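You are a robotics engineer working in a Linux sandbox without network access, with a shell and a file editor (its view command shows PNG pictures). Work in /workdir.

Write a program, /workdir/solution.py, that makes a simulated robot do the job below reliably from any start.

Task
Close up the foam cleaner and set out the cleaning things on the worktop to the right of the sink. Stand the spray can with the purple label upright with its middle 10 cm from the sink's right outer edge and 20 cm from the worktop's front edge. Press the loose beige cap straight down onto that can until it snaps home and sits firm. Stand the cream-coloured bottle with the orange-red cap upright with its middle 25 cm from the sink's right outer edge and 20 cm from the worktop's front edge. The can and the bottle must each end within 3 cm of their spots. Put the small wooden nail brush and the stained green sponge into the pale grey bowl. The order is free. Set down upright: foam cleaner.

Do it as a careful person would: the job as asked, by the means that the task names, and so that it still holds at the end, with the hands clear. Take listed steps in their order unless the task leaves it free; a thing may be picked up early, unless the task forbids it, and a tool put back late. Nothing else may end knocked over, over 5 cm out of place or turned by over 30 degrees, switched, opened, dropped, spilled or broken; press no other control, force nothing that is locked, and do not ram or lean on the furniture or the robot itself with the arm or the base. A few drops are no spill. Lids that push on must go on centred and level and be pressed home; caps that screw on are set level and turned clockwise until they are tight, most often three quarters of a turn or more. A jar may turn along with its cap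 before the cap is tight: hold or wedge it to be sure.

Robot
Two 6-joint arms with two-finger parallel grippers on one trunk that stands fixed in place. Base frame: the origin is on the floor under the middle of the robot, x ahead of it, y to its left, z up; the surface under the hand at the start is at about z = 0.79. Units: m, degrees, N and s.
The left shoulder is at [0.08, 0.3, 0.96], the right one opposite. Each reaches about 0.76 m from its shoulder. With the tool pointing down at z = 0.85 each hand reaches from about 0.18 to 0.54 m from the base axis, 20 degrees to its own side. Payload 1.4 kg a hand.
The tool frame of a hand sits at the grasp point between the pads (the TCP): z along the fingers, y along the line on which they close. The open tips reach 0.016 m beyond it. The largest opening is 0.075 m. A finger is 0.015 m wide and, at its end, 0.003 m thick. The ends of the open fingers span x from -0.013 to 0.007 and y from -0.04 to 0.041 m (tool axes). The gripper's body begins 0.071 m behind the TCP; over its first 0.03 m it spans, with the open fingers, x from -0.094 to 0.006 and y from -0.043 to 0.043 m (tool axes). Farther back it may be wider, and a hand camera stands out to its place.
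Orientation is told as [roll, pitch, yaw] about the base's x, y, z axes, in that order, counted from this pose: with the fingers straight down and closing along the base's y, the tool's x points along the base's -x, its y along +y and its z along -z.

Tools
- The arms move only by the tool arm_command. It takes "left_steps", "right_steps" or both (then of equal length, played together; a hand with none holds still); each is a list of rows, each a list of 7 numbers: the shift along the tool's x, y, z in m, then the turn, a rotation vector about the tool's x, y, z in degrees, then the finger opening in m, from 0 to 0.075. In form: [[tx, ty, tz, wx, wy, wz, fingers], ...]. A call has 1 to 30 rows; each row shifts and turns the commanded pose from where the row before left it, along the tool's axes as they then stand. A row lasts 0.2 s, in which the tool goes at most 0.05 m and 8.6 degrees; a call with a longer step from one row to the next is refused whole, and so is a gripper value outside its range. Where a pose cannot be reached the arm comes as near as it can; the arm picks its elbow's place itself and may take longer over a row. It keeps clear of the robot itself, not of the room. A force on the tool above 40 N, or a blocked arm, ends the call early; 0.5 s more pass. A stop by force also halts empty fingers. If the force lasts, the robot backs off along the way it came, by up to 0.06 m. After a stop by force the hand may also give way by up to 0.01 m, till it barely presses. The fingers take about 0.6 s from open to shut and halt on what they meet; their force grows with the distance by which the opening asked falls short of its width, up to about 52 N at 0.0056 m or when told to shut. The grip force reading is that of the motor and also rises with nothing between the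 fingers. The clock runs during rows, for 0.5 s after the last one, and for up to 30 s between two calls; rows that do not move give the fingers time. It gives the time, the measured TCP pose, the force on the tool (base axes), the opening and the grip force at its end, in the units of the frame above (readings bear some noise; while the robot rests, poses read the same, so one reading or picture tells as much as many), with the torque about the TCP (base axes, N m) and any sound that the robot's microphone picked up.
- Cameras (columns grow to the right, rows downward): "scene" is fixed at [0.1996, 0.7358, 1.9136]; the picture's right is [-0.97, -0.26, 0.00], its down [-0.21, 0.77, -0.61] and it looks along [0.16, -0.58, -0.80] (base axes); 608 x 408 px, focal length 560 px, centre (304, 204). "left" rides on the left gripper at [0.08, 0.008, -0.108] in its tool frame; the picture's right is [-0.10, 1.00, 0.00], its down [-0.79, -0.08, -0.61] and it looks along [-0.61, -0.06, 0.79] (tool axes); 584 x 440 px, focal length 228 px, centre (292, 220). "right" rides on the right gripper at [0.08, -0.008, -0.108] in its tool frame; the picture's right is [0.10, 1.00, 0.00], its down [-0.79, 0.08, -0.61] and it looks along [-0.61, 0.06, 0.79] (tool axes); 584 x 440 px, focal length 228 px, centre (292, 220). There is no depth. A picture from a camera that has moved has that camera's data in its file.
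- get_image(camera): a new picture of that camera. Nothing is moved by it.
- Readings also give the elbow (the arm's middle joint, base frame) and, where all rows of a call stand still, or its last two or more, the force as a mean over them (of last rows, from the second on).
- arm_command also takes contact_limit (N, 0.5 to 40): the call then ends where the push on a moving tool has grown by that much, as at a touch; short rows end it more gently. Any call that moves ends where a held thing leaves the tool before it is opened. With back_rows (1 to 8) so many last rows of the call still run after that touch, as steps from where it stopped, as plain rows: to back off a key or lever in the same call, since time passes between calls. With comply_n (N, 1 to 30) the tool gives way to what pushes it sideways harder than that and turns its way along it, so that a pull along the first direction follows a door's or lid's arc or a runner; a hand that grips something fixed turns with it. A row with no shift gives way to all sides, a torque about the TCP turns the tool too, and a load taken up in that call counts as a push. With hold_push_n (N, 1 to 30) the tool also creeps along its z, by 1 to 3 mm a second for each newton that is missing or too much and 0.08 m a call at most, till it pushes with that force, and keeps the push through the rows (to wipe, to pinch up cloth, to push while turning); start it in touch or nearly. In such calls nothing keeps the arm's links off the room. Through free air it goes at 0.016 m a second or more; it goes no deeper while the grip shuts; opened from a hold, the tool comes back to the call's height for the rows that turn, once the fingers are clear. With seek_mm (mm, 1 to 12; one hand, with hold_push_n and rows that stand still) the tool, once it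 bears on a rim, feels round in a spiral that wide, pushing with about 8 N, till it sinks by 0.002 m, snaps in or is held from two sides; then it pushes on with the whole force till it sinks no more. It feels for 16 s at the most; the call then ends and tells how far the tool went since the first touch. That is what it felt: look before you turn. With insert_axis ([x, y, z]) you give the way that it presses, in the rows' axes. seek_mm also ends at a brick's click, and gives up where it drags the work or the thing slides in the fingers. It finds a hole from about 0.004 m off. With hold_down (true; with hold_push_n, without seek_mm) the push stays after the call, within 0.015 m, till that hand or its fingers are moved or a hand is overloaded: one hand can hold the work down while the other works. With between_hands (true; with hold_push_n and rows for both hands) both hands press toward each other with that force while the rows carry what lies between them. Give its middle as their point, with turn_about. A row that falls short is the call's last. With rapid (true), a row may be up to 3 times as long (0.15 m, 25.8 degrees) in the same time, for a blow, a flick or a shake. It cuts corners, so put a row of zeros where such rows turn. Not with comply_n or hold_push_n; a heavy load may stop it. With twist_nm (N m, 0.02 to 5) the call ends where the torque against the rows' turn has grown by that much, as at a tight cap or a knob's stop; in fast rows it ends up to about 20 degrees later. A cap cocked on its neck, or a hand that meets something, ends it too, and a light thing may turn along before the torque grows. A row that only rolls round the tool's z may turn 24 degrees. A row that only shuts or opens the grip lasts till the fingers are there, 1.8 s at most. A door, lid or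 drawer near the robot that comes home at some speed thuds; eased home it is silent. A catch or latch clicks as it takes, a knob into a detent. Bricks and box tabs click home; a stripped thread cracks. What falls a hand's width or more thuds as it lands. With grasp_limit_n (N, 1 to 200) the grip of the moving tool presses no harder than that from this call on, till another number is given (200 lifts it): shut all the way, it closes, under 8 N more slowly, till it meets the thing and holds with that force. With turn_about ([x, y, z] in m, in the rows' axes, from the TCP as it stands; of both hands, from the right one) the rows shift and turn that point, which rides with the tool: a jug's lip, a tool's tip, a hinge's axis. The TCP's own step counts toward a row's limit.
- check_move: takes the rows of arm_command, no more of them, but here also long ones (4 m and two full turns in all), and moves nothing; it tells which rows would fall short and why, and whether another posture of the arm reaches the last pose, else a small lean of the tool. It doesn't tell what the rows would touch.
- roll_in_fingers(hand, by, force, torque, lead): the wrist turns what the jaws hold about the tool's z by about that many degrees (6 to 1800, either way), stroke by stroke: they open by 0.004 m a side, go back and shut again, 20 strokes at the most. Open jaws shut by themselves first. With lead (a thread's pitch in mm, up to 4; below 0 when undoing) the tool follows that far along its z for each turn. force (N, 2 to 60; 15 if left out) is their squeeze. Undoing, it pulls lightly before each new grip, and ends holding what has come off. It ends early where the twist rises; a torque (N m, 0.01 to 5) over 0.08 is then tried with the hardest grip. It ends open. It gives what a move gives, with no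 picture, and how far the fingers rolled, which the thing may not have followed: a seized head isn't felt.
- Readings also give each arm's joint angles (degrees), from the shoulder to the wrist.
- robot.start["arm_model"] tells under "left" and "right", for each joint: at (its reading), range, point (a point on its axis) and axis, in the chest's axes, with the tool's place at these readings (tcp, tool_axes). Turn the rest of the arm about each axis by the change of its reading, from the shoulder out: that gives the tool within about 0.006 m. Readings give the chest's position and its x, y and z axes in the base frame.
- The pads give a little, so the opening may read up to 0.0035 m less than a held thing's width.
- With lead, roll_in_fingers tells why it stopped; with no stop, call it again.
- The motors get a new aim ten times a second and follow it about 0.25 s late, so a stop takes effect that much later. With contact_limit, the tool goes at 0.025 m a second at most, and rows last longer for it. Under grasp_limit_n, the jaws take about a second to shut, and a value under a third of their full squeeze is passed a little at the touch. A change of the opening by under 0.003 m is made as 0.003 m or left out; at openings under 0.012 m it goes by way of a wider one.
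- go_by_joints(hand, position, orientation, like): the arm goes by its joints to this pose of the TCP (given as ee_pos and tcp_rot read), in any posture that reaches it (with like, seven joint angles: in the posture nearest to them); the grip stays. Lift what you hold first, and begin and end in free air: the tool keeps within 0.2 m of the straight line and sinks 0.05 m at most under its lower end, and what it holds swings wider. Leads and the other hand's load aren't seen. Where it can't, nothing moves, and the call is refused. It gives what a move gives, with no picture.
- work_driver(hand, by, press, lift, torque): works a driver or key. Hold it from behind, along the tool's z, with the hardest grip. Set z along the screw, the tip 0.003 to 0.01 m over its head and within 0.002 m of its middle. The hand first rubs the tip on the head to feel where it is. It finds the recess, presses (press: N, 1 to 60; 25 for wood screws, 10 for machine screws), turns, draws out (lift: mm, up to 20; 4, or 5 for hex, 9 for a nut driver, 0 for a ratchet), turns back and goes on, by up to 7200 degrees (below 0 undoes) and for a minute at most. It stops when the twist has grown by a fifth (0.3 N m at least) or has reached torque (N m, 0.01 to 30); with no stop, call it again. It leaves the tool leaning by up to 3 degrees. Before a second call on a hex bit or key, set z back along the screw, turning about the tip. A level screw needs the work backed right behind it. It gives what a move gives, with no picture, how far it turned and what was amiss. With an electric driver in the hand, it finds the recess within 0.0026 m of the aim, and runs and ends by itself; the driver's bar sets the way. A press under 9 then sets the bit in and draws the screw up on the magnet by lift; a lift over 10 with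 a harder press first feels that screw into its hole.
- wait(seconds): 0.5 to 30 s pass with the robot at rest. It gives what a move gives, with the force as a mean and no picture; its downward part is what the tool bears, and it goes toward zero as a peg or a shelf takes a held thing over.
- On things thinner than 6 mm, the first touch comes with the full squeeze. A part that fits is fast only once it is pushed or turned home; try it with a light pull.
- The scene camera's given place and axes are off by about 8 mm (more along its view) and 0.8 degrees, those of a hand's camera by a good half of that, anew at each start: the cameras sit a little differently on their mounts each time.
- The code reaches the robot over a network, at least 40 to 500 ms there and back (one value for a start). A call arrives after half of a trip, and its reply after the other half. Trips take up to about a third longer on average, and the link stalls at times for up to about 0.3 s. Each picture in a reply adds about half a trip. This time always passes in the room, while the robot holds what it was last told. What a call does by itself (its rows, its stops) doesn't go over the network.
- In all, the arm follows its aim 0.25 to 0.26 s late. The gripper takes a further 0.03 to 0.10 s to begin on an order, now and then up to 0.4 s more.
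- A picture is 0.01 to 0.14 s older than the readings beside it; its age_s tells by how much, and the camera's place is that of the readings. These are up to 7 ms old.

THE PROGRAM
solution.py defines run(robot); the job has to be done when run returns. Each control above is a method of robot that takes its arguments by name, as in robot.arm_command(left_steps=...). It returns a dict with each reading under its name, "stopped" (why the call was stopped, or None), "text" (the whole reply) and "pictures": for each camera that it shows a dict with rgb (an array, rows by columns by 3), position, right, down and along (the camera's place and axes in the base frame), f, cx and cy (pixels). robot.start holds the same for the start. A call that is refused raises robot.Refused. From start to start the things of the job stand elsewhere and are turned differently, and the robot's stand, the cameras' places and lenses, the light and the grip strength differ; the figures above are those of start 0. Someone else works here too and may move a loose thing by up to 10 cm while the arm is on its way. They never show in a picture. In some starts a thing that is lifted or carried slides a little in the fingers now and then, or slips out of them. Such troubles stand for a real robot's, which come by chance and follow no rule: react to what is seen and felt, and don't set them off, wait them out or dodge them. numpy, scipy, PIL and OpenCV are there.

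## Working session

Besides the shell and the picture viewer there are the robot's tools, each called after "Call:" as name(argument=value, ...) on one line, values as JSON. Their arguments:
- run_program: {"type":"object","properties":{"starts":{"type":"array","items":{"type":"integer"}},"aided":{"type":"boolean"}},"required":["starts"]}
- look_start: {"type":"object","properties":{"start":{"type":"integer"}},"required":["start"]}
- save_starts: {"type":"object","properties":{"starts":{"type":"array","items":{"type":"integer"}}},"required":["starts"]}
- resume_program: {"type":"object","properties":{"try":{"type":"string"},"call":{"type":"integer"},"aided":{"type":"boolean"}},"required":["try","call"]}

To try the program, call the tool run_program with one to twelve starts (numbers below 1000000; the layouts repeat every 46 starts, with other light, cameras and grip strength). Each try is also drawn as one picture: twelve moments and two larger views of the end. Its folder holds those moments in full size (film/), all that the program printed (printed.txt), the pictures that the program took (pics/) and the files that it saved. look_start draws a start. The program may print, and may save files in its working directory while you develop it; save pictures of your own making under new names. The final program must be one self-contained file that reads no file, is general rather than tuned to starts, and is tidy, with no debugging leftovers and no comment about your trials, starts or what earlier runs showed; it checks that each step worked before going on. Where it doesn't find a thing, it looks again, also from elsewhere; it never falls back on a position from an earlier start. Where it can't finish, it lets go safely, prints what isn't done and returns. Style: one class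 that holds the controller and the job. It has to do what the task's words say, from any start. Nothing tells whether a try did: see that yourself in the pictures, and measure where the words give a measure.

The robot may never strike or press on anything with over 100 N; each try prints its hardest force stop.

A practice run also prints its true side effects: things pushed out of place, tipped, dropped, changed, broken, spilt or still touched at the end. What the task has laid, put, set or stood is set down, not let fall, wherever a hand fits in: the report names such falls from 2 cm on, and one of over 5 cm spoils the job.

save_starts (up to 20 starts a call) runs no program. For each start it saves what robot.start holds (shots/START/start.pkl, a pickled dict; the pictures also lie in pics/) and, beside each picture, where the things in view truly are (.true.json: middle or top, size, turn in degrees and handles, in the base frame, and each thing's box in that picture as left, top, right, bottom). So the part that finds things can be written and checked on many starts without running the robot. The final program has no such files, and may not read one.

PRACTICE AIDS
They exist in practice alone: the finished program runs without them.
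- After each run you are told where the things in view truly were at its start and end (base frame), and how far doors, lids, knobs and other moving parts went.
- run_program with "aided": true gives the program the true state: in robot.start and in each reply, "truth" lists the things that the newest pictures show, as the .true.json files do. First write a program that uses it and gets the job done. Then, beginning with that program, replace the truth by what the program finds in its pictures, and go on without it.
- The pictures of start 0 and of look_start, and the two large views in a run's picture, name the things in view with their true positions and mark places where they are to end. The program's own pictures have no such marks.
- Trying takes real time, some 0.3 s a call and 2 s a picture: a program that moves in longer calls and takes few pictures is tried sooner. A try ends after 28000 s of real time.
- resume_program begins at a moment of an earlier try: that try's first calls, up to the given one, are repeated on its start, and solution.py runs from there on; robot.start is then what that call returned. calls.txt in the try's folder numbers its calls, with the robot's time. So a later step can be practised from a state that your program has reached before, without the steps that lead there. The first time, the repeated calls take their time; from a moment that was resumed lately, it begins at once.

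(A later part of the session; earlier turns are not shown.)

View /tmp/m.png

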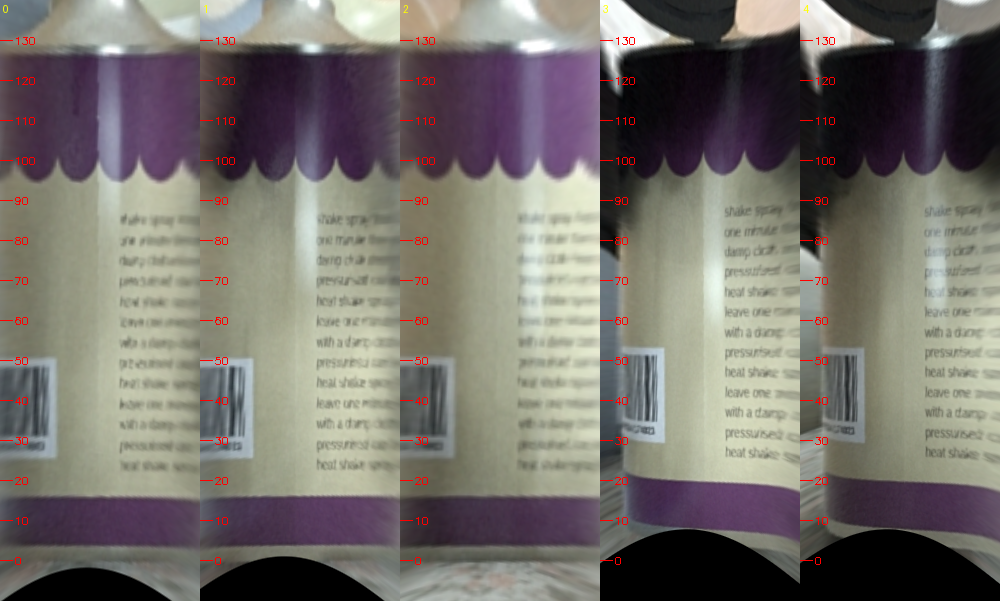

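```bash
cd /workdir; ls; ls src dev runs; wc -l src/*
```

```text
dev
pics
runs
shots
solution.py
src
start0
dev:
ba.py
build.sh
devbase.py
exp3.py
explore1.py
explore2.py
fake.py
fitkin.py
kin.py
meas.py
meas2.py
mont.py
offl.py
prog.py
rec.py
show.py
t_cal.py
tab.py
vis.py

runs:
004_start0
005_start1
005_start11
005_start14
005_start16
005_start3
005_start34
005_start35
005_start39
005_start40
005_start42
005_start5
005_start6
006_start1
007_start1
008_start1

src:
00_head.py
10_geom.py
15_shapes.py
16_kinds.py
20_class.py
30_calib.py
40_see.py
45_things.py
50_move.py
60_job.py
90_run.py
   56 src/00_head.py
  212 src/10_geom.py
   30 src/15_shapes.py
  104 src/16_kinds.py
   46 src/20_class.py
  254 src/30_calib.py
   34 src/40_see.py
  118 src/45_things.py
  133 src/50_move.py
  284 src/60_job.py
    4 src/90_run.py
 1275 total
```

```bash
cd /workdir; cat src/00_head.py src/10_geom.py src/15_shapes.py src/16_kinds.py
```

```text
"""Close the foam cleaner and set out the cleaning things beside the sink.

The arms' readings are off by degrees, so the program first matches the grain of the
worktop and the wall between its pictures and works out each arm's true geometry from
that. Things are then found by colour and fitted by their outlines, and every move is
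checked against what stands around. Lengths are in metres and angles in degrees.
"""
import itertools
from types import SimpleNamespace as Record

import cv2
import numpy as np
from scipy.spatial.transform import Rotation

TOP = 0.79
UP = np.array([0.0, 0.0, 1.0])
OPEN = 0.075

# Where things are to stand, from the corner of the front edge and the sink's right edge.
SPOTS = {"can": np.array([0.20, -0.10]), "bottle": np.array([0.20, -0.25])}

# The arms.
SIDE = {"left": 1.0, "right": -1.0}
UPPER_ARM, FOREARM, WRIST, SHOULDER, ELBOW_BEND = 0.264, 0.25225, 0.074, 0.02, 13.76
TOOL = np.array([0.044, 0.0, 0.1663])
JOINT_RANGE = np.array([[-148, -88, ELBOW_BEND, -88, -88, -118], [148, 118, 175, 88, 88, 118]])
JOINT_GIVE = np.degrees(1 / np.array([80.0, 80.0, 80.0, 10.0, 10.0, 10.0]))
JOINT_LAG = np.array([0.2, 0.5, 0.4, 0.4, 0.28, 0.26])
POINTING_DOWN = np.diag([-1.0, 1.0, -1.0])
CAMERA_PLACE = {hand: np.array([0.08, 0.008 * side, -0.1076]) for hand, side in SIDE.items()}
CAMERA_AXES = {
    "left": Rotation.from_rotvec([-28.42, -31.36, 91.76], degrees=True).as_matrix(),
    "right": Rotation.from_rotvec([-30.56, -27.73, 81.10], degrees=True).as_matrix(),
}
# An arm's errors: joint zeros, shift and tilt of its base, unread give of three joints per
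# N m, shift and turn of its camera.
ERROR_MEAN = np.array([0.0] * 11 + [0.05, 0.12, 0.35] + [0.0] * 6)
ERROR_SPREAD = np.array([2.0] * 6 + [0.008] * 3 + [0.7] * 2 + [0.04, 0.08, 0.2]
                        + [0.004] * 3 + [0.35] * 3)
ARM_PLAY = np.array([0.0006] * 3 + [np.radians(0.15)] * 3)
SCENE_PLAY = np.array([0.008] * 3 + [np.radians(0.7)] * 3)

# Fitting outlines.
FIT_STEPS = 7
COLOUR_NOISE = np.array([0.02, 0.02, 0.07], np.float32)
STEP_FILTER = np.array([[-0.15, -0.35, -0.5, 0, 0.5, 0.35, 0.15]], np.float32)
PLAIN_CONTRAST = 0.3

# The first round of pictures: hand, place, heading, pitch and roll.
SURVEY = [
    ("left", (0.33, 0.30, 1.00), 0, 75, 0), ("right", (0.33, -0.30, 1.00), 0, 75, 0),
    ("left", (0.28, 0.24, 1.04), -45, 66, 10), ("right", (0.29, -0.42, 1.04), -20, 70, 0),
    ("left", (0.27, 0.16, 1.04), -30, 72, 25), ("right", (0.27, -0.18, 1.04), 25, 70, -25),
    ("left", (0.37, 0.14, 1.06), -32, 50, 0), ("right", (0.37, -0.14, 1.06), 32, 50, 0),
    ("left", (0.45, 0.17, 1.10), -5, 30, 0), ("right", (0.47, -0.19, 1.10), 5, 30, 0),
]


def turn(axis, degrees):
    """Rotation matrices about the x (0), y (1) or z (2) axis."""
    angle = np.radians(degrees)
    matrix = np.zeros(np.shape(angle) + (3, 3))
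    a, b = (axis + 1) % 3, (axis + 2) % 3
    matrix[..., axis, axis] = 1
    matrix[..., a, a] = matrix[..., b, b] = np.cos(angle)
    matrix[..., b, a] = np.sin(angle)
    matrix[..., a, b] = -np.sin(angle)
    return matrix


def spin(vector):
    """Rotation matrices of rotation vectors in radians."""
    return Rotation.from_rotvec(vector).as_matrix()


def spin_of(matrix):
    return Rotation.from_matrix(matrix).as_rotvec()


def aim(heading, pitch, roll=0.0):
    """Tool axes for fingers that point along a heading and by pitch below the level."""
    return turn(2, heading) @ turn(1, np.asarray(pitch) - 90.0) @ POINTING_DOWN @ turn(2, roll)


def arm_base(hand):
    return np.array([0.06, 0.3 * SIDE[hand], 0.96])


def forward(hand, q):
    """Tool axes and the places of shoulder, elbow, both wrist joints and the TCP."""
    axes = turn(2, q[..., 0])
    places = [arm_base(hand) + axes[..., 0] * SHOULDER]
    pitch = np.cumsum(q[..., 1:4], axis=-1)
    for k, (length, bend) in enumerate([(UPPER_ARM, 0), (FOREARM, ELBOW_BEND), (WRIST, 0)]):
        places.append(places[-1] + (axes @ turn(1, pitch[..., k] - bend))[..., 2] * length)
    axes = axes @ turn(1, pitch[..., 2]) @ turn(0, q[..., 4]) @ turn(2, q[..., 5])
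    return axes, np.stack(places + [places[-1] + axes @ TOOL], axis=-2)


def inverse(hand, place, axes):
    """Joint angles for tool poses, and how much reach is left there."""
    wrist = place - axes @ TOOL - arm_base(hand)
    q1 = np.degrees(np.arctan2(wrist[..., 1], wrist[..., 0]))
    local = turn(2, -q1) @ axes
    q5 = -np.degrees(np.arcsin(np.clip(local[..., 1, 2], -1, 1)))
    pitch = (np.degrees(np.arctan2(local[..., 0, 2], local[..., 2, 2])) + 60) % 360 - 60
    rest = turn(0, -q5) @ turn(1, -pitch) @ local
    q6 = np.degrees(np.arctan2(rest[..., 1, 0], rest[..., 0, 0]))
    out = np.hypot(wrist[..., 0], wrist[..., 1]) - SHOULDER - WRIST * np.sin(np.radians(pitch))
    up = wrist[..., 2] - WRIST * np.cos(np.radians(pitch))
    span = np.hypot(out, up)
    bend = np.arccos(np.clip(
        (span ** 2 - UPPER_ARM ** 2 - FOREARM ** 2) / (2 * UPPER_ARM * FOREARM), -1, 1))
    q2 = np.degrees(np.arctan2(out, up)
                    - np.arctan2(FOREARM * np.sin(bend), UPPER_ARM + FOREARM * np.cos(bend)))
    q3 = np.degrees(bend) + ELBOW_BEND
    return np.stack([q1, q2, q3, pitch - q2 - q3, q5, q6], axis=-1), UPPER_ARM + FOREARM - span


def gravity_torques(hand, q, load):
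    """Rough torques of the arm's own weight and of a load on its three pitch joints."""
    axes, places = forward(hand, q)
    outward = turn(2, q[..., 0])[..., 0]
    out = np.einsum("...kj,...j->...k", places, outward)
    gripper = out[..., 3] + 0.06 * (axes[..., 2] * outward).sum(-1)
    middles = np.concatenate([(out[..., :3] + out[..., 1:4]) / 2, gripper[..., None]], axis=-1)
    weights = 9.81 * np.array([1.2, 1.0, 0.4, 0.9])
    return np.stack([(middles[..., k:] - out[..., k:k + 1]) @ weights[k:]
                     + load * (out[..., 4] - out[..., k]) for k in range(3)], axis=-1)


def lift_per_newton(hand, q):
    """How far ahead of the joints their aims must lie to bear a newton at the TCP."""
    heights = forward(hand, q[..., None, :] + np.eye(7, 6) * 0.01)[1][..., 4, 2]
    return (heights[..., :6] - heights[..., 6:]) / np.radians(0.01) * JOINT_GIVE


def true_tool(hand, q, error, load=0.0):
    """Where the tool truly is when the joints read q."""
    angles = q + error[:6]
    angles[..., 1:4] += error[11:14] * gravity_torques(hand, q, load)
    axes, places = forward(hand, angles)
    tilt, base = turn(0, error[9]) @ turn(1, error[10]), arm_base(hand)
    return base + error[6:9] + (places[..., 4, :] - base) @ tilt.T, tilt @ axes


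def true_joints(hand, place, axes, error, load=0.0):
    """What the joints have to read for a true tool pose, and the leeway left to the arm."""
    tilt, base = turn(0, error[9]) @ turn(1, error[10]), arm_base(hand)
    angles, reach = inverse(hand, base + (place - base - error[6:9]) @ tilt, tilt.T @ axes)
    q = angles - error[:6]
    for _ in range(2):
        q[..., 1:4] = (angles - error[:6])[..., 1:4] - error[11:14] * gravity_torques(hand, q, load)
    free = np.minimum(q - JOINT_RANGE[0], JOINT_RANGE[1] - q).min(axis=-1)
    return q, np.minimum(reach, 0.002 * free)


def camera_mount(hand, error):
    return CAMERA_PLACE[hand] + error[14:17], spin(np.radians(error[17:20])) @ CAMERA_AXES[hand]


def true_camera(hand, q, error, load=0.0):
    place, axes = true_tool(hand, q, error, load)
    offset, mount = camera_mount(hand, error)
    return place + axes @ offset, axes @ mount


def pose_gap(pose, other):
    return np.concatenate([pose[0] - other[0], spin_of(pose[1] @ other[1].T)])


def project(view, points):
    """Pixels and depths of points in a view."""
    local = (points - view.place) @ view.axes
    depth = local[..., 2]
    return local[..., :2] / np.maximum(depth, 1e-3)[..., None] * view.f + view.centre, depth


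def rays(view, pixels):
    flat = (pixels - view.centre) / view.f
    return np.concatenate([flat, np.ones(flat.shape[:-1] + (1,))], axis=-1) @ view.axes.T


def sheet(corner, across, down, width, height, cell):
    """A rectangle in space, divided into cells like a picture."""
    return Record(corner=np.array(corner, float), steps=np.array([across, down], float) * cell,
                  normal=np.cross(across, down).astype(float), cell=cell,
                  size=(round(width / cell), round(height / cell)))


def rectify(view, image, plane, blend=cv2.INTER_LINEAR):
    """Throw one of a view's images onto a sheet."""
    local = view.axes.T @ np.column_stack([*plane.steps, plane.corner - view.place])
    lens = np.array([[view.f, 0, view.centre[0]], [0, view.f, view.centre[1]], [0, 0, 1]])
    flat = cv2.warpPerspective(image, lens @ local, plane.size, flags=blend | cv2.WARP_INVERSE_MAP)
    flat[local[2, 0] * np.arange(plane.size[0]) + local[2, 1] * np.arange(plane.size[1])[:, None]
         + local[2, 2] < 0.02] = 0
    return flat


def blur(image, sigma):
    return cv2.GaussianBlur(image, (0, 0), sigma)


def sample(image, pixels):
    """Bilinear values of an image at an array of pixels (rows by columns by 2)."""
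    return cv2.remap(image, pixels.astype(np.float32), None, cv2.INTER_LINEAR)


def step_in(profile, width):
    """Where a profile rises most from one stretch of that width to the next."""
    rise = np.convolve(profile, np.repeat([1.0, -1.0], width), "valid")
    return rise.argmax() + width - 0.5


def unit(vectors):
    return vectors / np.maximum(np.linalg.norm(vectors, axis=-1, keepdims=True), 1e-9)


def heading_of(vector):
    return np.degrees(np.arctan2(vector[..., 1], vector[..., 0]))


def tilt_of(axes):
    return np.degrees(np.arccos(np.clip(axes[..., 2, 2], -1, 1)))


def compose(pose, inner):
    """The pose of something that is given in the frame of another pose."""
    return pose[0] + (pose[1] @ inner[0][..., None])[..., 0], pose[1] @ inner[1]


def invert(pose):
    return -(pose[1].mT @ pose[0][..., None])[..., 0], pose[1].mT


def backed(pose, back=0.0, up=0.0):
    """A tool pose drawn back along the fingers and raised."""
    return pose[0] - back * pose[1][..., 2] + up * UP, pose[1]


def route(start, goal, bends, share):
    """Poses at shares of the way from start to goal, bent by waves in place, heading and pitch."""
    waves = np.sin(np.pi * share[:, None] * np.arange(1, bends.shape[-2] + 1)) @ bends
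    axes = spin(share[:, None] * spin_of(goal[1] @ start[1].T)) @ start[1]
    return (start[0] + share[:, None] * (goal[0] - start[0]) + waves[..., :3],
            turn(2, waves[..., 3]) @ axes @ turn(1, waves[..., 4]))


def strides(places, axes):
    """The effort of each step of a route, counting six millimetres for a degree."""
    cosine = ((axes[..., 1:, :, :] * axes[..., :-1, :, :]).sum(axis=(-1, -2)) - 1) / 2
    return np.hypot(np.linalg.norm(np.diff(places, axis=-2), axis=-1),
                    0.006 * np.degrees(np.arccos(np.clip(cosine, -1, 1))))


def distances(points, blocks):
    """Distance of points from the nearest of some upright blocks (see block)."""
    x, y, z = (points[..., k, None].astype(np.float32) for k in range(3))
    mx, my, low, high, length, width, corner, heading = blocks.T.astype(np.float32)
    cos, sin = np.cos(np.radians(heading)), np.sin(np.radians(heading))

    def outside(a, b):
        return np.sqrt(np.maximum(a, 0) ** 2 + np.maximum(b, 0) ** 2) + np.minimum(np.maximum(a, b), 0)

    flat = outside(np.abs((x - mx) * cos + (y - my) * sin) - (length / 2 - corner),
                   np.abs((y - my) * cos - (x - mx) * sin) - (width / 2 - corner)) - corner
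    return outside(flat, np.maximum(low - z, z - high)).min(axis=-1)


def gripper_parts(opening):
    """Convex pieces of the gripper in the tool's axes, as its own camera sees them."""
    gap = opening / 2
    finger = np.array([[0.003, gap, 0.017], [-0.008, gap, 0.017], [0.003, gap + 0.003, 0.017],
                       [0.007, gap, -0.06], [0.007, gap + 0.028, -0.055], [-0.05, gap, -0.045],
                       [-0.05, gap + 0.028, -0.055], [-0.09, gap, -0.07]])
    rail = np.array(list(itertools.product([-0.085, 0.007], [-0.055, 0.055], [-0.07, -0.08])))
    motor = np.array(list(itertools.product([-0.085, 0.0], [-0.04, 0.04], [-0.08, -0.12])))
    return finger, finger * [1, -1, 1], rail, motor


def hand_spheres(opening):
    """Spheres (x, y, z, radius) that cover the hand, in the tool's axes."""
    finger = np.array([[-0.003, 0.001, 0.012, 0.005], [-0.005, 0.003, -0.003, 0.007],
                       [-0.003, 0.007, -0.022, 0.01], [-0.02, 0.007, -0.024, 0.01],
                       [-0.006, 0.012, -0.042, 0.013], [-0.034, 0.012, -0.044, 0.013],
                       [-0.007, 0.016, -0.058, 0.014], [-0.04, 0.016, -0.06, 0.014],
                       [-0.072, 0.012, -0.062, 0.014]]) + [0, opening / 2, 0, 0]
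    rail = [[x, y, -0.086, 0.02] for x in (-0.012, -0.044, -0.076) for y in (-0.026, 0, 0.026)]
    motor = [[-0.044, 0, -0.12, 0.038], [-0.044, 0, -0.165, 0.042]]
    camera = [[0.01, 0, -0.125, 0.01], [0.045, 0, -0.122, 0.01], [0.086, 0, -0.116, 0.024]]
    return np.vstack([finger, finger * [1, -1, 1, 1], rail, motor, camera])


# Spheres along the arm: shares of the five joint places, and the radius.
ARM_SPHERES = np.array([[1 - t, t, 0, 0, 0, 0.045] for t in (0.25, 0.5, 0.75, 1)]
                       + [[0, 1 - t, t, 0, 0, 0.042] for t in (0.2, 0.4, 0.6, 0.8, 1)]
                       + [[0, 0, 0.5, 0.5, 0, 0.045]])


def loop(height, length, width=None, corner=None, count=32):
    """Points round a level rectangle with rounded corners; a circle if only a length is given."""
    width = length if width is None else width
    corner = width / 2 if corner is None else corner
    angle = (np.arange(count) + 0.5) * 2 * np.pi / count
    way = np.column_stack([np.cos(angle), np.sin(angle)])
    flat = np.sign(way) * [length / 2 - corner, width / 2 - corner] + corner * way
    return np.column_stack([flat, np.full(count, height)])


def hull(*loops):
    return np.vstack(loops)


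def block(low, high, length, width=None, corner=0.0, at=(0.0, 0.0), heading=0.0):
    """An upright block with rounded corners; a cylinder if only a length is given."""
    if width is None:
        width, corner = length, length / 2
    return [*at, low, high, length, width, corner, heading]


def placed(blocks, place, heading):
    blocks = np.array(blocks)
    blocks[:, :2] = blocks[:, :2] @ turn(2, heading)[:2, :2].T + place[:2]
    return blocks + [0, 0, place[2], place[2], 0, 0, 0, heading]


# Colours as redness, blueness and brightness against the worktop, and their spread.
PURPLE = (0.38, 0.5, -0.6), (0.11, 0.16, 0.6)
ORANGE_RED = (0.53, -0.1, -0.42), (0.09, 0.08, 0.4)
BEIGE = (0.005, -0.082, 0.15), (0.022, 0.022, 0.3)
WOOD = (0.178, -0.24, 0.0), (0.035, 0.045, 0.4)
GREEN = (-0.43, -0.12, -0.65), (0.1, 0.09, 0.5)
PALE_GREY = (-0.023, 0.042, 0.24), (0.02, 0.022, 0.22)
DARK_BROWN = (0.21, -0.11, -0.92), (0.05, 0.06, 0.3)

# Each kind of thing, about the middle of its foot: a coloured patch to find it by, the turns
# to try on that patch (none if it is round), the convex pieces whose outlines show, the room
# that it takes, and how it is gripped.
KINDS = {
    "can": Record(
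        colour=PURPLE, patch=(0, 0, 0.112), radius=0.02, turns=(),
        outlines=[hull(loop(0.003, 0.062), loop(0.126, 0.062)),
                  hull(loop(0.126, 0.062), loop(0.15, 0.028)),
                  hull(loop(0.152, 0.015), loop(0.168, 0.015))],
        blocks=[block(0, 0.128, 0.062), block(0.128, 0.142, 0.05), block(0.142, 0.17, 0.028)],
        grip=Record(height=0.09, pitches=(45, 37, 30, 22), width=0.062, force=40, weight=2.5)),
    "cap": Record(
        colour=BEIGE, patch=(0, 0, 0.042), radius=0.022, turns=(),
        outlines=[hull(loop(0, 0.061), loop(0.0445, 0.06)), loop(0.0445, 0.06)],
        blocks=[block(0, 0.046, 0.061)],
        grip=Record(height=0.029, pitches=(70, 62, 55, 48), width=0.061, force=12, weight=0.1)),
    "bottle": Record(
        colour=ORANGE_RED, patch=(0, 0, 0.232), radius=0.01, turns=range(0, 180, 30),
        outlines=[hull(loop(0.221, 0.031), loop(0.244, 0.031)),
                  hull(loop(0, 0.081) * [1, 0.62, 1], loop(0.178, 0.081) * [1, 0.62, 1],
                       loop(0.215, 0.029))],
        blocks=[block(0, 0.182, 0.08, 0.046, 0.022), block(0.182, 0.2, 0.066, 0.04, 0.019),
                block(0.2, 0.214, 0.044, 0.034, 0.017), block(0.214, 0.244, 0.031)],
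        grip=Record(height=0.232, pitches=(30, 22, 15, 9, 3), width=0.03, force=45, weight=4.0)),
    "brush": Record(
        colour=WOOD, patch=(0, 0, 0.03), radius=0.018, turns=(0,),
        outlines=[hull(loop(0.016, 0.095, 0.036, 0.013), loop(0.031, 0.095, 0.036, 0.013),
                       loop(0.034, 0.089, 0.03, 0.013))],
        blocks=[block(0, 0.034, 0.095, 0.036, 0.012)],
        grip=Record(height=0.026, pitches=(80, 70, 60, 50), width=0.036, force=25, weight=0.4)),
    "sponge": Record(
        colour=GREEN, patch=(0, 0, 0.031), radius=0.028, turns=(0,),
        outlines=[hull(loop(0.001, 0.097, 0.061, 0.005), loop(0.031, 0.097, 0.061, 0.005))],
        blocks=[block(0, 0.034, 0.097, 0.061, 0.005)],
        grip=Record(height=0.023, pitches=(80, 70, 60, 50), width=0.06, force=10, weight=0.2)),
    "bowl": Record(
        colour=PALE_GREY, patch=(0, 0, 0.066), radius=0.06, turns=(),
        outlines=[loop(0.068, 0.148),
                  hull(loop(0.068, 0.148), loop(0.04, 0.136), loop(0.02, 0.107), loop(0.004, 0.063))],
        blocks=[block(0, 0.068, 0.15)]),
    "holder": Record(
        colour=DARK_BROWN, patch=(0.068, 0, 0.2), radius=0.015, turns=range(0, 360, 30),
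        outlines=[hull(loop(0, 0.096, 0.076, 0.002), loop(0.15, 0.096, 0.076, 0.002)),
                  loop(0.15, 0.096, 0.076, 0.002)],
        blocks=[block(0, 0.15, 0.096, 0.076), block(0.15, 0.19, 0.03, 0.056, at=(0.052, 0)),
                block(0.19, 0.228, 0.03, 0.056, at=(0.069, 0))]),
}

# Room to keep out of, from the corner of the front edge and the sink's right edge: the wall
# with its kerb, the sink, the taps, and what is stored along the wall.
WORKTOP_DEPTH = 0.578
KEEP_OUT = [
    block(0, 1.2, 0.2, 3.0, at=(WORKTOP_DEPTH + 0.1, 0)),
    block(0, 0.11, 0.2, 3.0, at=(WORKTOP_DEPTH + 0.078, 0)),
    block(0, 0.075, 0.36, 0.5, at=(0.3, 0.31)),
    block(0, 0.4, 0.3, 0.18, at=(0.43, 0.39)),
    block(0, 0.08, 0.055, at=(0.508, 0.062)),
    block(0, 0.33, 0.024, at=(0.508, 0.062)),
    block(0.23, 0.335, 0.17, 0.026, 0.01, at=(0.44, 0.09), heading=157),
    block(0, 0.24, 0.02, at=(0.373, 0.119)),
    block(0, 0.2, 0.046, 0.08, 0.022, at=(0.527, -0.046)),
    block(0.2, 0.254, 0.034, at=(0.527, -0.046)),
    block(0, 0.37, 0.12, at=(0.503, -0.472)),
]
EDGE_ROUNDING = np.array([0.003, -0.002, 0.0])
CAP_SEAT = 0.125
```

```bash
cd /workdir; cat src/20_class.py src/30_calib.py src/40_see.py
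```

```text
class CleaningJob:
    """The controller of the two arms, and the job."""

    def __init__(self, robot):
        self.robot = robot
        self.reading = robot.start
        self.arms = {
            hand: Record(hand=hand, error=ERROR_MEAN, mean=ERROR_MEAN,
                         certainty=np.diag(ERROR_SPREAD ** -2), command=self.read_pose(hand),
                         lead=np.zeros(6), trim=np.zeros(6), load=0.0, opening=OPEN, held=None)
            for hand in SIDE}
        for arm in self.arms.values():
            arm.aims, arm.goal = self.joints(arm), self.pose(arm)
        self.planes = {"top": sheet([0.84, 0.5, TOP], [0, -1, 0], [-1, 0, 0], 1.3, 0.64, 0.002)}
        self.map, self.scene_pose, self.white, self.corner = [], None, {}, None
        self.things = {}
        self.random = np.random.default_rng(0)

    def note(self, *words):  #DEV
        text = " ".join(np.array2string(w, precision=1, suppress_small=True) if isinstance(w, np.ndarray)  #DEV
                        else "%.2f" % w if isinstance(w, float) else str(w) for w in words)  #DEV
        if hasattr(self.robot, "note"): self.robot.note(text, self)  #DEV

    def read_pose(self, hand):
        axes = Rotation.from_euler("xyz", self.reading[hand + "_tcp_rot"], degrees=True).as_matrix()
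        return np.array(self.reading[hand + "_ee_pos"], float), axes @ POINTING_DOWN

    def joints(self, arm):
        return inverse(arm.hand, *self.read_pose(arm.hand))[0]

    def pose(self, arm):
        """The true pose of an arm's tool."""
        return true_tool(arm.hand, self.joints(arm), arm.error, arm.load)

    def width(self, arm):
        return self.reading[arm.hand + "_grip_width"]

    def body(self, arm, q, opening):
        """Spheres that cover an arm and its hand."""
        joints = forward(arm.hand, q)[1]
        place, axes = true_tool(arm.hand, q, arm.error)
        hand = hand_spheres(opening)
        centres = ARM_SPHERES[:, :5] @ joints, place[..., None, :] + hand[:, :3] @ axes.mT
        return np.concatenate(centres, axis=-2), np.r_[ARM_SPHERES[:, 5], hand[:, 3]]

    # ------------------------------------------------------------------ pictures

    def look(self, name):
        """Take a picture and find out where its camera truly was."""
        view = self.make_view(name, self.robot.get_image(camera=name)["pictures"][name])
        if self.map and name != "scene" and abs(self.arms[name].load) < 1:
            self.locate(view)
        self.last_view = view  #DEV
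        if hasattr(self.robot, "view"): self.robot.view(view)  #DEV
        return view

    def make_view(self, name, picture):
        """Wrap a picture with the best guess of its camera's true pose."""
        view = Record(name=name, rgb=np.ascontiguousarray(picture["rgb"]), f=picture["f"],
                      centre=np.array([picture["cx"], picture["cy"]]) - 0.5, grain={}, likeness={})
        if name == "scene":
            u, _, vt = np.linalg.svd(np.column_stack([picture[k] for k in ("right", "down", "along")]))
            view.given = np.array(picture["position"], float), u @ vt
            view.place, view.axes = self.scene_pose or view.given
        else:
            arm = self.arms[name]
            view.q = self.joints(arm)
            view.place, view.axes = true_camera(name, view.q, arm.error, arm.load)
        view.clear = self.robot_mask(view)
        return view

    def robot_mask(self, view):
        """1 where no part of the robot hides the view."""
        clear = np.ones(view.rgb.shape[:2], np.uint8)
        for arm in self.arms.values():
            if arm.hand == view.name:
                place, axes = self.tool_in(view)
                for part in gripper_parts(self.width(arm)):
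                    shape = cv2.convexHull(project(view, place + part @ axes.T)[0].astype(np.int32))
                    cv2.fillConvexPoly(clear, shape, 0)
            else:
                centres, radii = self.body(arm, self.joints(arm), OPEN)
                for pixel, depth, radius in zip(*project(view, centres), radii):
                    if depth > 0.04:
                        size = (radius + 0.008) * view.f / depth
                        cv2.circle(clear, pixel.astype(int).tolist(), int(size), 0, -1)
        return cv2.erode(clear, np.ones((5, 5), np.uint8))

    def tool_in(self, view):
        """The true tool pose at the moment of a hand's picture."""
        mount = camera_mount(view.name, self.arms[view.name].error)
        return compose((view.place, view.axes), invert(mount))

    # --------------------------------------------------------------- calibration

    def grain(self, view, key):
        """The fine pattern of the worktop or wall as a view shows it, and where it is sharp."""
        plane = self.planes[key]
        grey = np.log(cv2.cvtColor(view.rgb, cv2.COLOR_RGB2GRAY).astype(np.float32) + 8)
        rows, columns = np.mgrid[:grey.shape[0], :grey.shape[1]]
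        gap = (plane.corner - view.place) @ plane.normal
        steep = rays(view, np.stack([columns, rows], axis=-1)) @ plane.normal * np.sign(gap)
        sharp = steep > np.sqrt(abs(gap) / view.f / (3.5 * plane.cell))
        valid = rectify(view, view.clear * sharp, plane, cv2.INTER_NEAREST)
        image = blur(rectify(view, grey - np.median(grey), plane, cv2.INTER_CUBIC), 1.0)
        image -= blur(image, 5)
        view.grain[key] = image / np.sqrt(blur(image * image, 8) + 0.004 ** 2), valid

    @staticmethod
    def keypoints(image, valid):
        sift = cv2.SIFT_create(contrastThreshold=0.02)
        grey = np.clip(image * 45 + 128, 0, 255).astype(np.uint8)
        found = {point.pt: point for point in sift.detect(grey, cv2.erode(valid, np.ones((7, 7))))}
        points = sorted(found.values(), key=lambda point: -point.response * point.size)[:2000]
        for point in points:
            point.angle = 0
        points, marks = sift.compute(grey, points)
        return np.array([point.pt for point in points], np.float32).reshape(-1, 2), marks

    @staticmethod
    def match_keypoints(first, second, reach=60):
        """Matching cells of two sheets that may be far out of register."""
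        (a, marks_a), (b, marks_b) = first, second
        if min(len(a), len(b)) < 20:
            return None
        cost = (marks_a ** 2).sum(1)[:, None] + (marks_b ** 2).sum(1) - 2 * marks_a @ marks_b.T
        for axis in range(2):
            cost[np.abs(a[:, None, axis] - b[:, axis]) > reach] = np.inf
        own, partner = np.arange(len(a)), cost.argmin(axis=1)
        best, mutual = cost[own, partner], cost.argmin(axis=0)[partner] == own
        cost[own, partner] = np.inf
        good = mutual & (best < 0.72 * cost.min(axis=1))
        if good.sum() < 16:
            return None
        a, b = a[good], b[partner[good]]
        fits = cv2.findHomography(a, b, cv2.RANSAC, 2.5)[1].ravel() > 0
        return (a[fits], b[fits]) if fits.sum() >= 16 else None

    @staticmethod
    def match_patches(first, second, reach=7, half=10, step=14):
        """Matching cells of two sheets that are nearly in register."""
        (image_a, valid_a), (image_b, valid_b) = first, second
        wide = half + reach
        both = cv2.erode(valid_a & valid_b, np.ones((2 * half + 1, 2 * half + 1)))
        pairs = []
        for y, x in np.argwhere(both[wide:-wide:step, wide:-wide:step]) * step + wide:
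            score = cv2.matchTemplate(image_b[y - wide:y + wide + 1, x - wide:x + wide + 1],
                                      image_a[y - half:y + half + 1, x - half:x + half + 1],
                                      cv2.TM_CCOEFF_NORMED)
            _, peak, _, (u, v) = cv2.minMaxLoc(score)
            if peak < 0.6 or not (0 < u < 2 * reach and 0 < v < 2 * reach):
                continue
            (nw, north, ne), (west, _, east), (sw, south, se) = score[v - 1:v + 2, u - 1:u + 2]
            gx, gy = (east - west) / 2, (south - north) / 2
            xx, yy, xy = 2 * peak - east - west, 2 * peak - north - south, (ne + sw - nw - se) / 4
            det = xx * yy - xy * xy
            if det > 0.02 * (xx + yy) > 0:
                pairs.append((x, y, x + u - reach + (yy * gx - xy * gy) / det,
                              y + v - reach + (xx * gy - xy * gx) / det))
        return np.hsplit(np.array(pairs), 2) if len(pairs) >= 6 else None

    def link(self, key, first, second, cells):
        plane = self.planes[key]
        a, b = (project(view, plane.corner + own @ plane.steps)[0]
                for view, own in zip((first, second), cells))
        return Record(key=key, first=first, second=second, a=a, b=b)

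    def link_terms(self, link):
        """Weighted misfits of a link, with their slopes for both poses and the plane."""
        plane, first, second = self.planes[link.key], link.first, link.second
        ray = rays(first, link.a)
        steep = ray @ plane.normal
        depth = (plane.corner - first.place) @ plane.normal / steep
        point = first.place + ray * depth[:, None]
        pixel, far = project(second, point)
        flat = (pixel - second.centre) / second.f
        by_point = (second.axes.T[:2] - flat[:, :, None] * second.axes.T[2]) \
            * (second.f / np.maximum(far, 0.02))[:, None, None]
        by_plane = by_point @ (ray / steep[:, None])[:, :, None]
        by_place = by_point - by_plane * plane.normal
        slopes = np.concatenate([
            by_place, np.cross((point - first.place)[:, None], by_place),
            -by_point, np.cross(by_point, (point - second.place)[:, None]),
            by_plane * (link.key == "wall")], axis=-1)
        stretch = by_place @ first.axes[:, :2] * (depth / first.f)[:, None, None]
        weight = np.linalg.inv(np.linalg.cholesky(np.eye(2) + stretch @ stretch.mT)) / 0.3
        return (weight @ (pixel - link.b)[:, :, None])[..., 0], weight @ slopes

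    def pose_terms(self, view):
        """Weighted gap between a view's pose and the one the readings give, with slopes."""
        pose = view.place, view.axes
        if view.name == "scene":
            return pose_gap(pose, view.given) / SCENE_PLAY, np.diag(1 / SCENE_PLAY)
        error = self.arms[view.name].error
        expected = true_camera(view.name, view.q, error)
        if not hasattr(view, "slopes"):
            view.slopes = np.column_stack([
                pose_gap(true_camera(view.name, view.q, error + step), expected) / step.sum()
                for step in np.diag(ERROR_SPREAD / 100)])
        return (pose_gap(pose, expected) / ARM_PLAY,
                np.hstack([np.eye(6), -view.slopes]) / ARM_PLAY[:, None])

    def adjust(self, views, links, rounds, lenient, free_wall=False):
        """Fit the views' poses and the arms' errors to the links; return the normal matrix."""
        count, width = 6 * len(views), len(ERROR_MEAN)
        slots = {id(view): 6 * k + np.arange(6) for k, view in enumerate(views)}
        slots.update({hand: count + width * k + np.arange(width) for k, hand in enumerate(SIDE)})
        wall = count + 2 * width
        fixed = np.full(6, wall + 1)
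        for k in range(rounds):
            normal, pull = np.zeros((wall + 2, wall + 2)), np.zeros(wall + 2)

            def add(where, misfit, slopes):
                normal[np.ix_(where, where)] += slopes.T @ slopes
                pull[where] -= slopes.T @ misfit

            for link in links:
                misfit, slopes = self.link_terms(link)
                size = np.linalg.norm(misfit, axis=1)
                trust = (1 + (size / max(1.2, lenient * 0.4 ** k)) ** 2) ** -0.5
                link.agreed = int((size < 2).sum())
                add(np.r_[slots.get(id(link.first), fixed), slots[id(link.second)],
                          wall if free_wall else wall + 1],
                    (misfit * trust[:, None]).ravel(), (slopes * trust[:, None, None]).reshape(-1, 13))
            for view in views:
                add(np.r_[slots[id(view)], slots.get(view.name, [])].astype(int),
                    *self.pose_terms(view))
            for hand, arm in self.arms.items():
                normal[np.ix_(slots[hand], slots[hand])] += arm.certainty
                pull[slots[hand]] += arm.certainty @ (arm.mean - arm.error)
            normal[wall, wall] += 1 / 0.05 ** 2
            step = np.linalg.solve(normal[:-1, :-1], pull[:-1])
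            for view in views:
                view.place = view.place + step[slots[id(view)][:3]]
                view.axes = spin(step[slots[id(view)][3:]]) @ view.axes
            for hand, arm in self.arms.items():
                arm.error = arm.error + step[slots[hand]]
            if free_wall:
                self.planes["wall"].corner += self.planes["wall"].normal * step[wall]
        return normal[:-1, :-1], slots

    def register(self, views, rounds):
        """Match the patterns between all pairs of views and adjust to them."""
        links = []
        for key in self.planes:
            for view in views:
                self.grain(view, key)
            for first, second in itertools.combinations(views, 2):
                cells = self.match_patches(first.grain[key], second.grain[key])
                if cells is not None:
                    links.append(self.link(key, first, second, cells))
        normal, slots = self.adjust(views, links, rounds, 20, free_wall="wall" in self.planes)
        return links, normal, slots

    def calibrate(self, views):
        """Work out the arms' errors from a round of views, which then serve as the map."""
        for view in views:
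            self.grain(view, "top")
        marks = [self.keypoints(*view.grain["top"]) for view in views]
        links = []
        for i, j in itertools.combinations(range(len(views)), 2):
            cells = self.match_keypoints(marks[i], marks[j])
            if cells is not None:
                links.append(self.link("top", views[i], views[j], cells))
        self.adjust(views, links, 8, 150)
        self.register(views, 5)
        self.find_white(views)
        self.find_edges(views)
        self.planes["wall"] = sheet([self.corner[0] + WORKTOP_DEPTH, self.corner[1] + 0.6, 1.5],
                                    [0, -1, 0], [0, 0, -1], 0.9, 0.66, 0.003)
        links, normal, slots = self.register(views, 6)
        self.find_edges(views)
        for hand, arm in self.arms.items():
            arm.mean, arm.certainty = arm.error, normal[np.ix_(slots[hand], slots[hand])]
        for view in views:
            view.agreed = sum(link.agreed for link in links
                              if view is link.first or view is link.second)
            if view.name == "scene":
                self.scene_pose = view.place, view.axes
        self.map = [view for view in views if view.agreed >= 60]
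        for view, key in itertools.product(self.map, self.planes):
            self.grain(view, key)

    def locate(self, view):
        """Find a new hand view's true pose in the map, and learn more about its arm."""
        links = []
        for key in self.planes:
            self.grain(view, key)
            shared = [(view.grain[key][1] & known.grain[key][1]).sum() for known in self.map]
            for k in np.argsort(shared)[-4:]:
                cells = self.match_patches(self.map[k].grain[key], view.grain[key])
                if cells is not None:
                    links.append(self.link(key, self.map[k], view, cells))
        before = view.place, view.axes  #DEV
        normal, slots = self.adjust([view], links, 5, 20)
        arm, own = self.arms[view.name], np.ix_(slots[view.name], slots[view.name])
        arm.mean, arm.certainty = arm.error, np.linalg.inv(np.linalg.inv(normal)[own])
        self.note("  locate", sum(link.agreed for link in links), pose_gap((view.place, view.axes), before) * ([1000] * 3 + [57.3] * 3))  #DEV

    # -------------------------------------------------------------------- seeing

    def find_white(self, views):
        """Take each camera's colour of the worktop as its neutral."""
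        patch = sheet([0.6, -0.05, TOP], [0, -1, 0], [-1, 0, 0], 0.55, 0.3, 0.005)
        for name in {view.name for view in views}:
            seen = [rectify(view, blur(view.rgb, 2), patch)[rectify(view, view.clear, patch) > 0]
                    for view in views if view.name == name]
            self.white[name] = np.median(self.log_colour(np.concatenate(seen)), axis=0)

    @staticmethod
    def log_colour(rgb):
        """Redness, blueness and brightness, as logarithms."""
        red, green, blue = np.moveaxis(np.log(rgb.astype(np.float32) + 6), -1, 0)
        return np.stack([red - green, blue - green, (red + green + blue) / 3], axis=-1)

    def colour(self, view):
        if not hasattr(view, "colour"):
            view.colour = self.log_colour(view.rgb) - self.white[view.name]
        return view.colour

    def find_edges(self, views):
        """Find the worktop's front edge and the sink's right outer edge."""
        plane = sheet([0.1, -0.5, TOP], [0, 1, 0], [1, 0, 0], 1.0, 0.6, 0.002)
        layers = np.ma.masked_array(
            [rectify(view, self.colour(view), plane) for view in views],
            [np.dstack([rectify(view, view.clear, plane) == 0] * 3) for view in views])
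        red, blue, bright = np.moveaxis(np.ma.median(layers, axis=0).filled(0), -1, 0)
        foreign = np.clip(np.hypot(red, blue) / 0.15 + np.maximum(-bright - 0.3, 0) / 0.4, 0, 1)
        front = step_in(-foreign.mean(axis=1), 8)
        rows = slice(int(front) + 65, int(front) + 130)
        side = step_in(np.clip(blue[rows] / 0.12, 0, 1).mean(axis=0), 25)
        self.corner = plane.corner + np.array([front, side, 0]) * plane.cell + EDGE_ROUNDING
```

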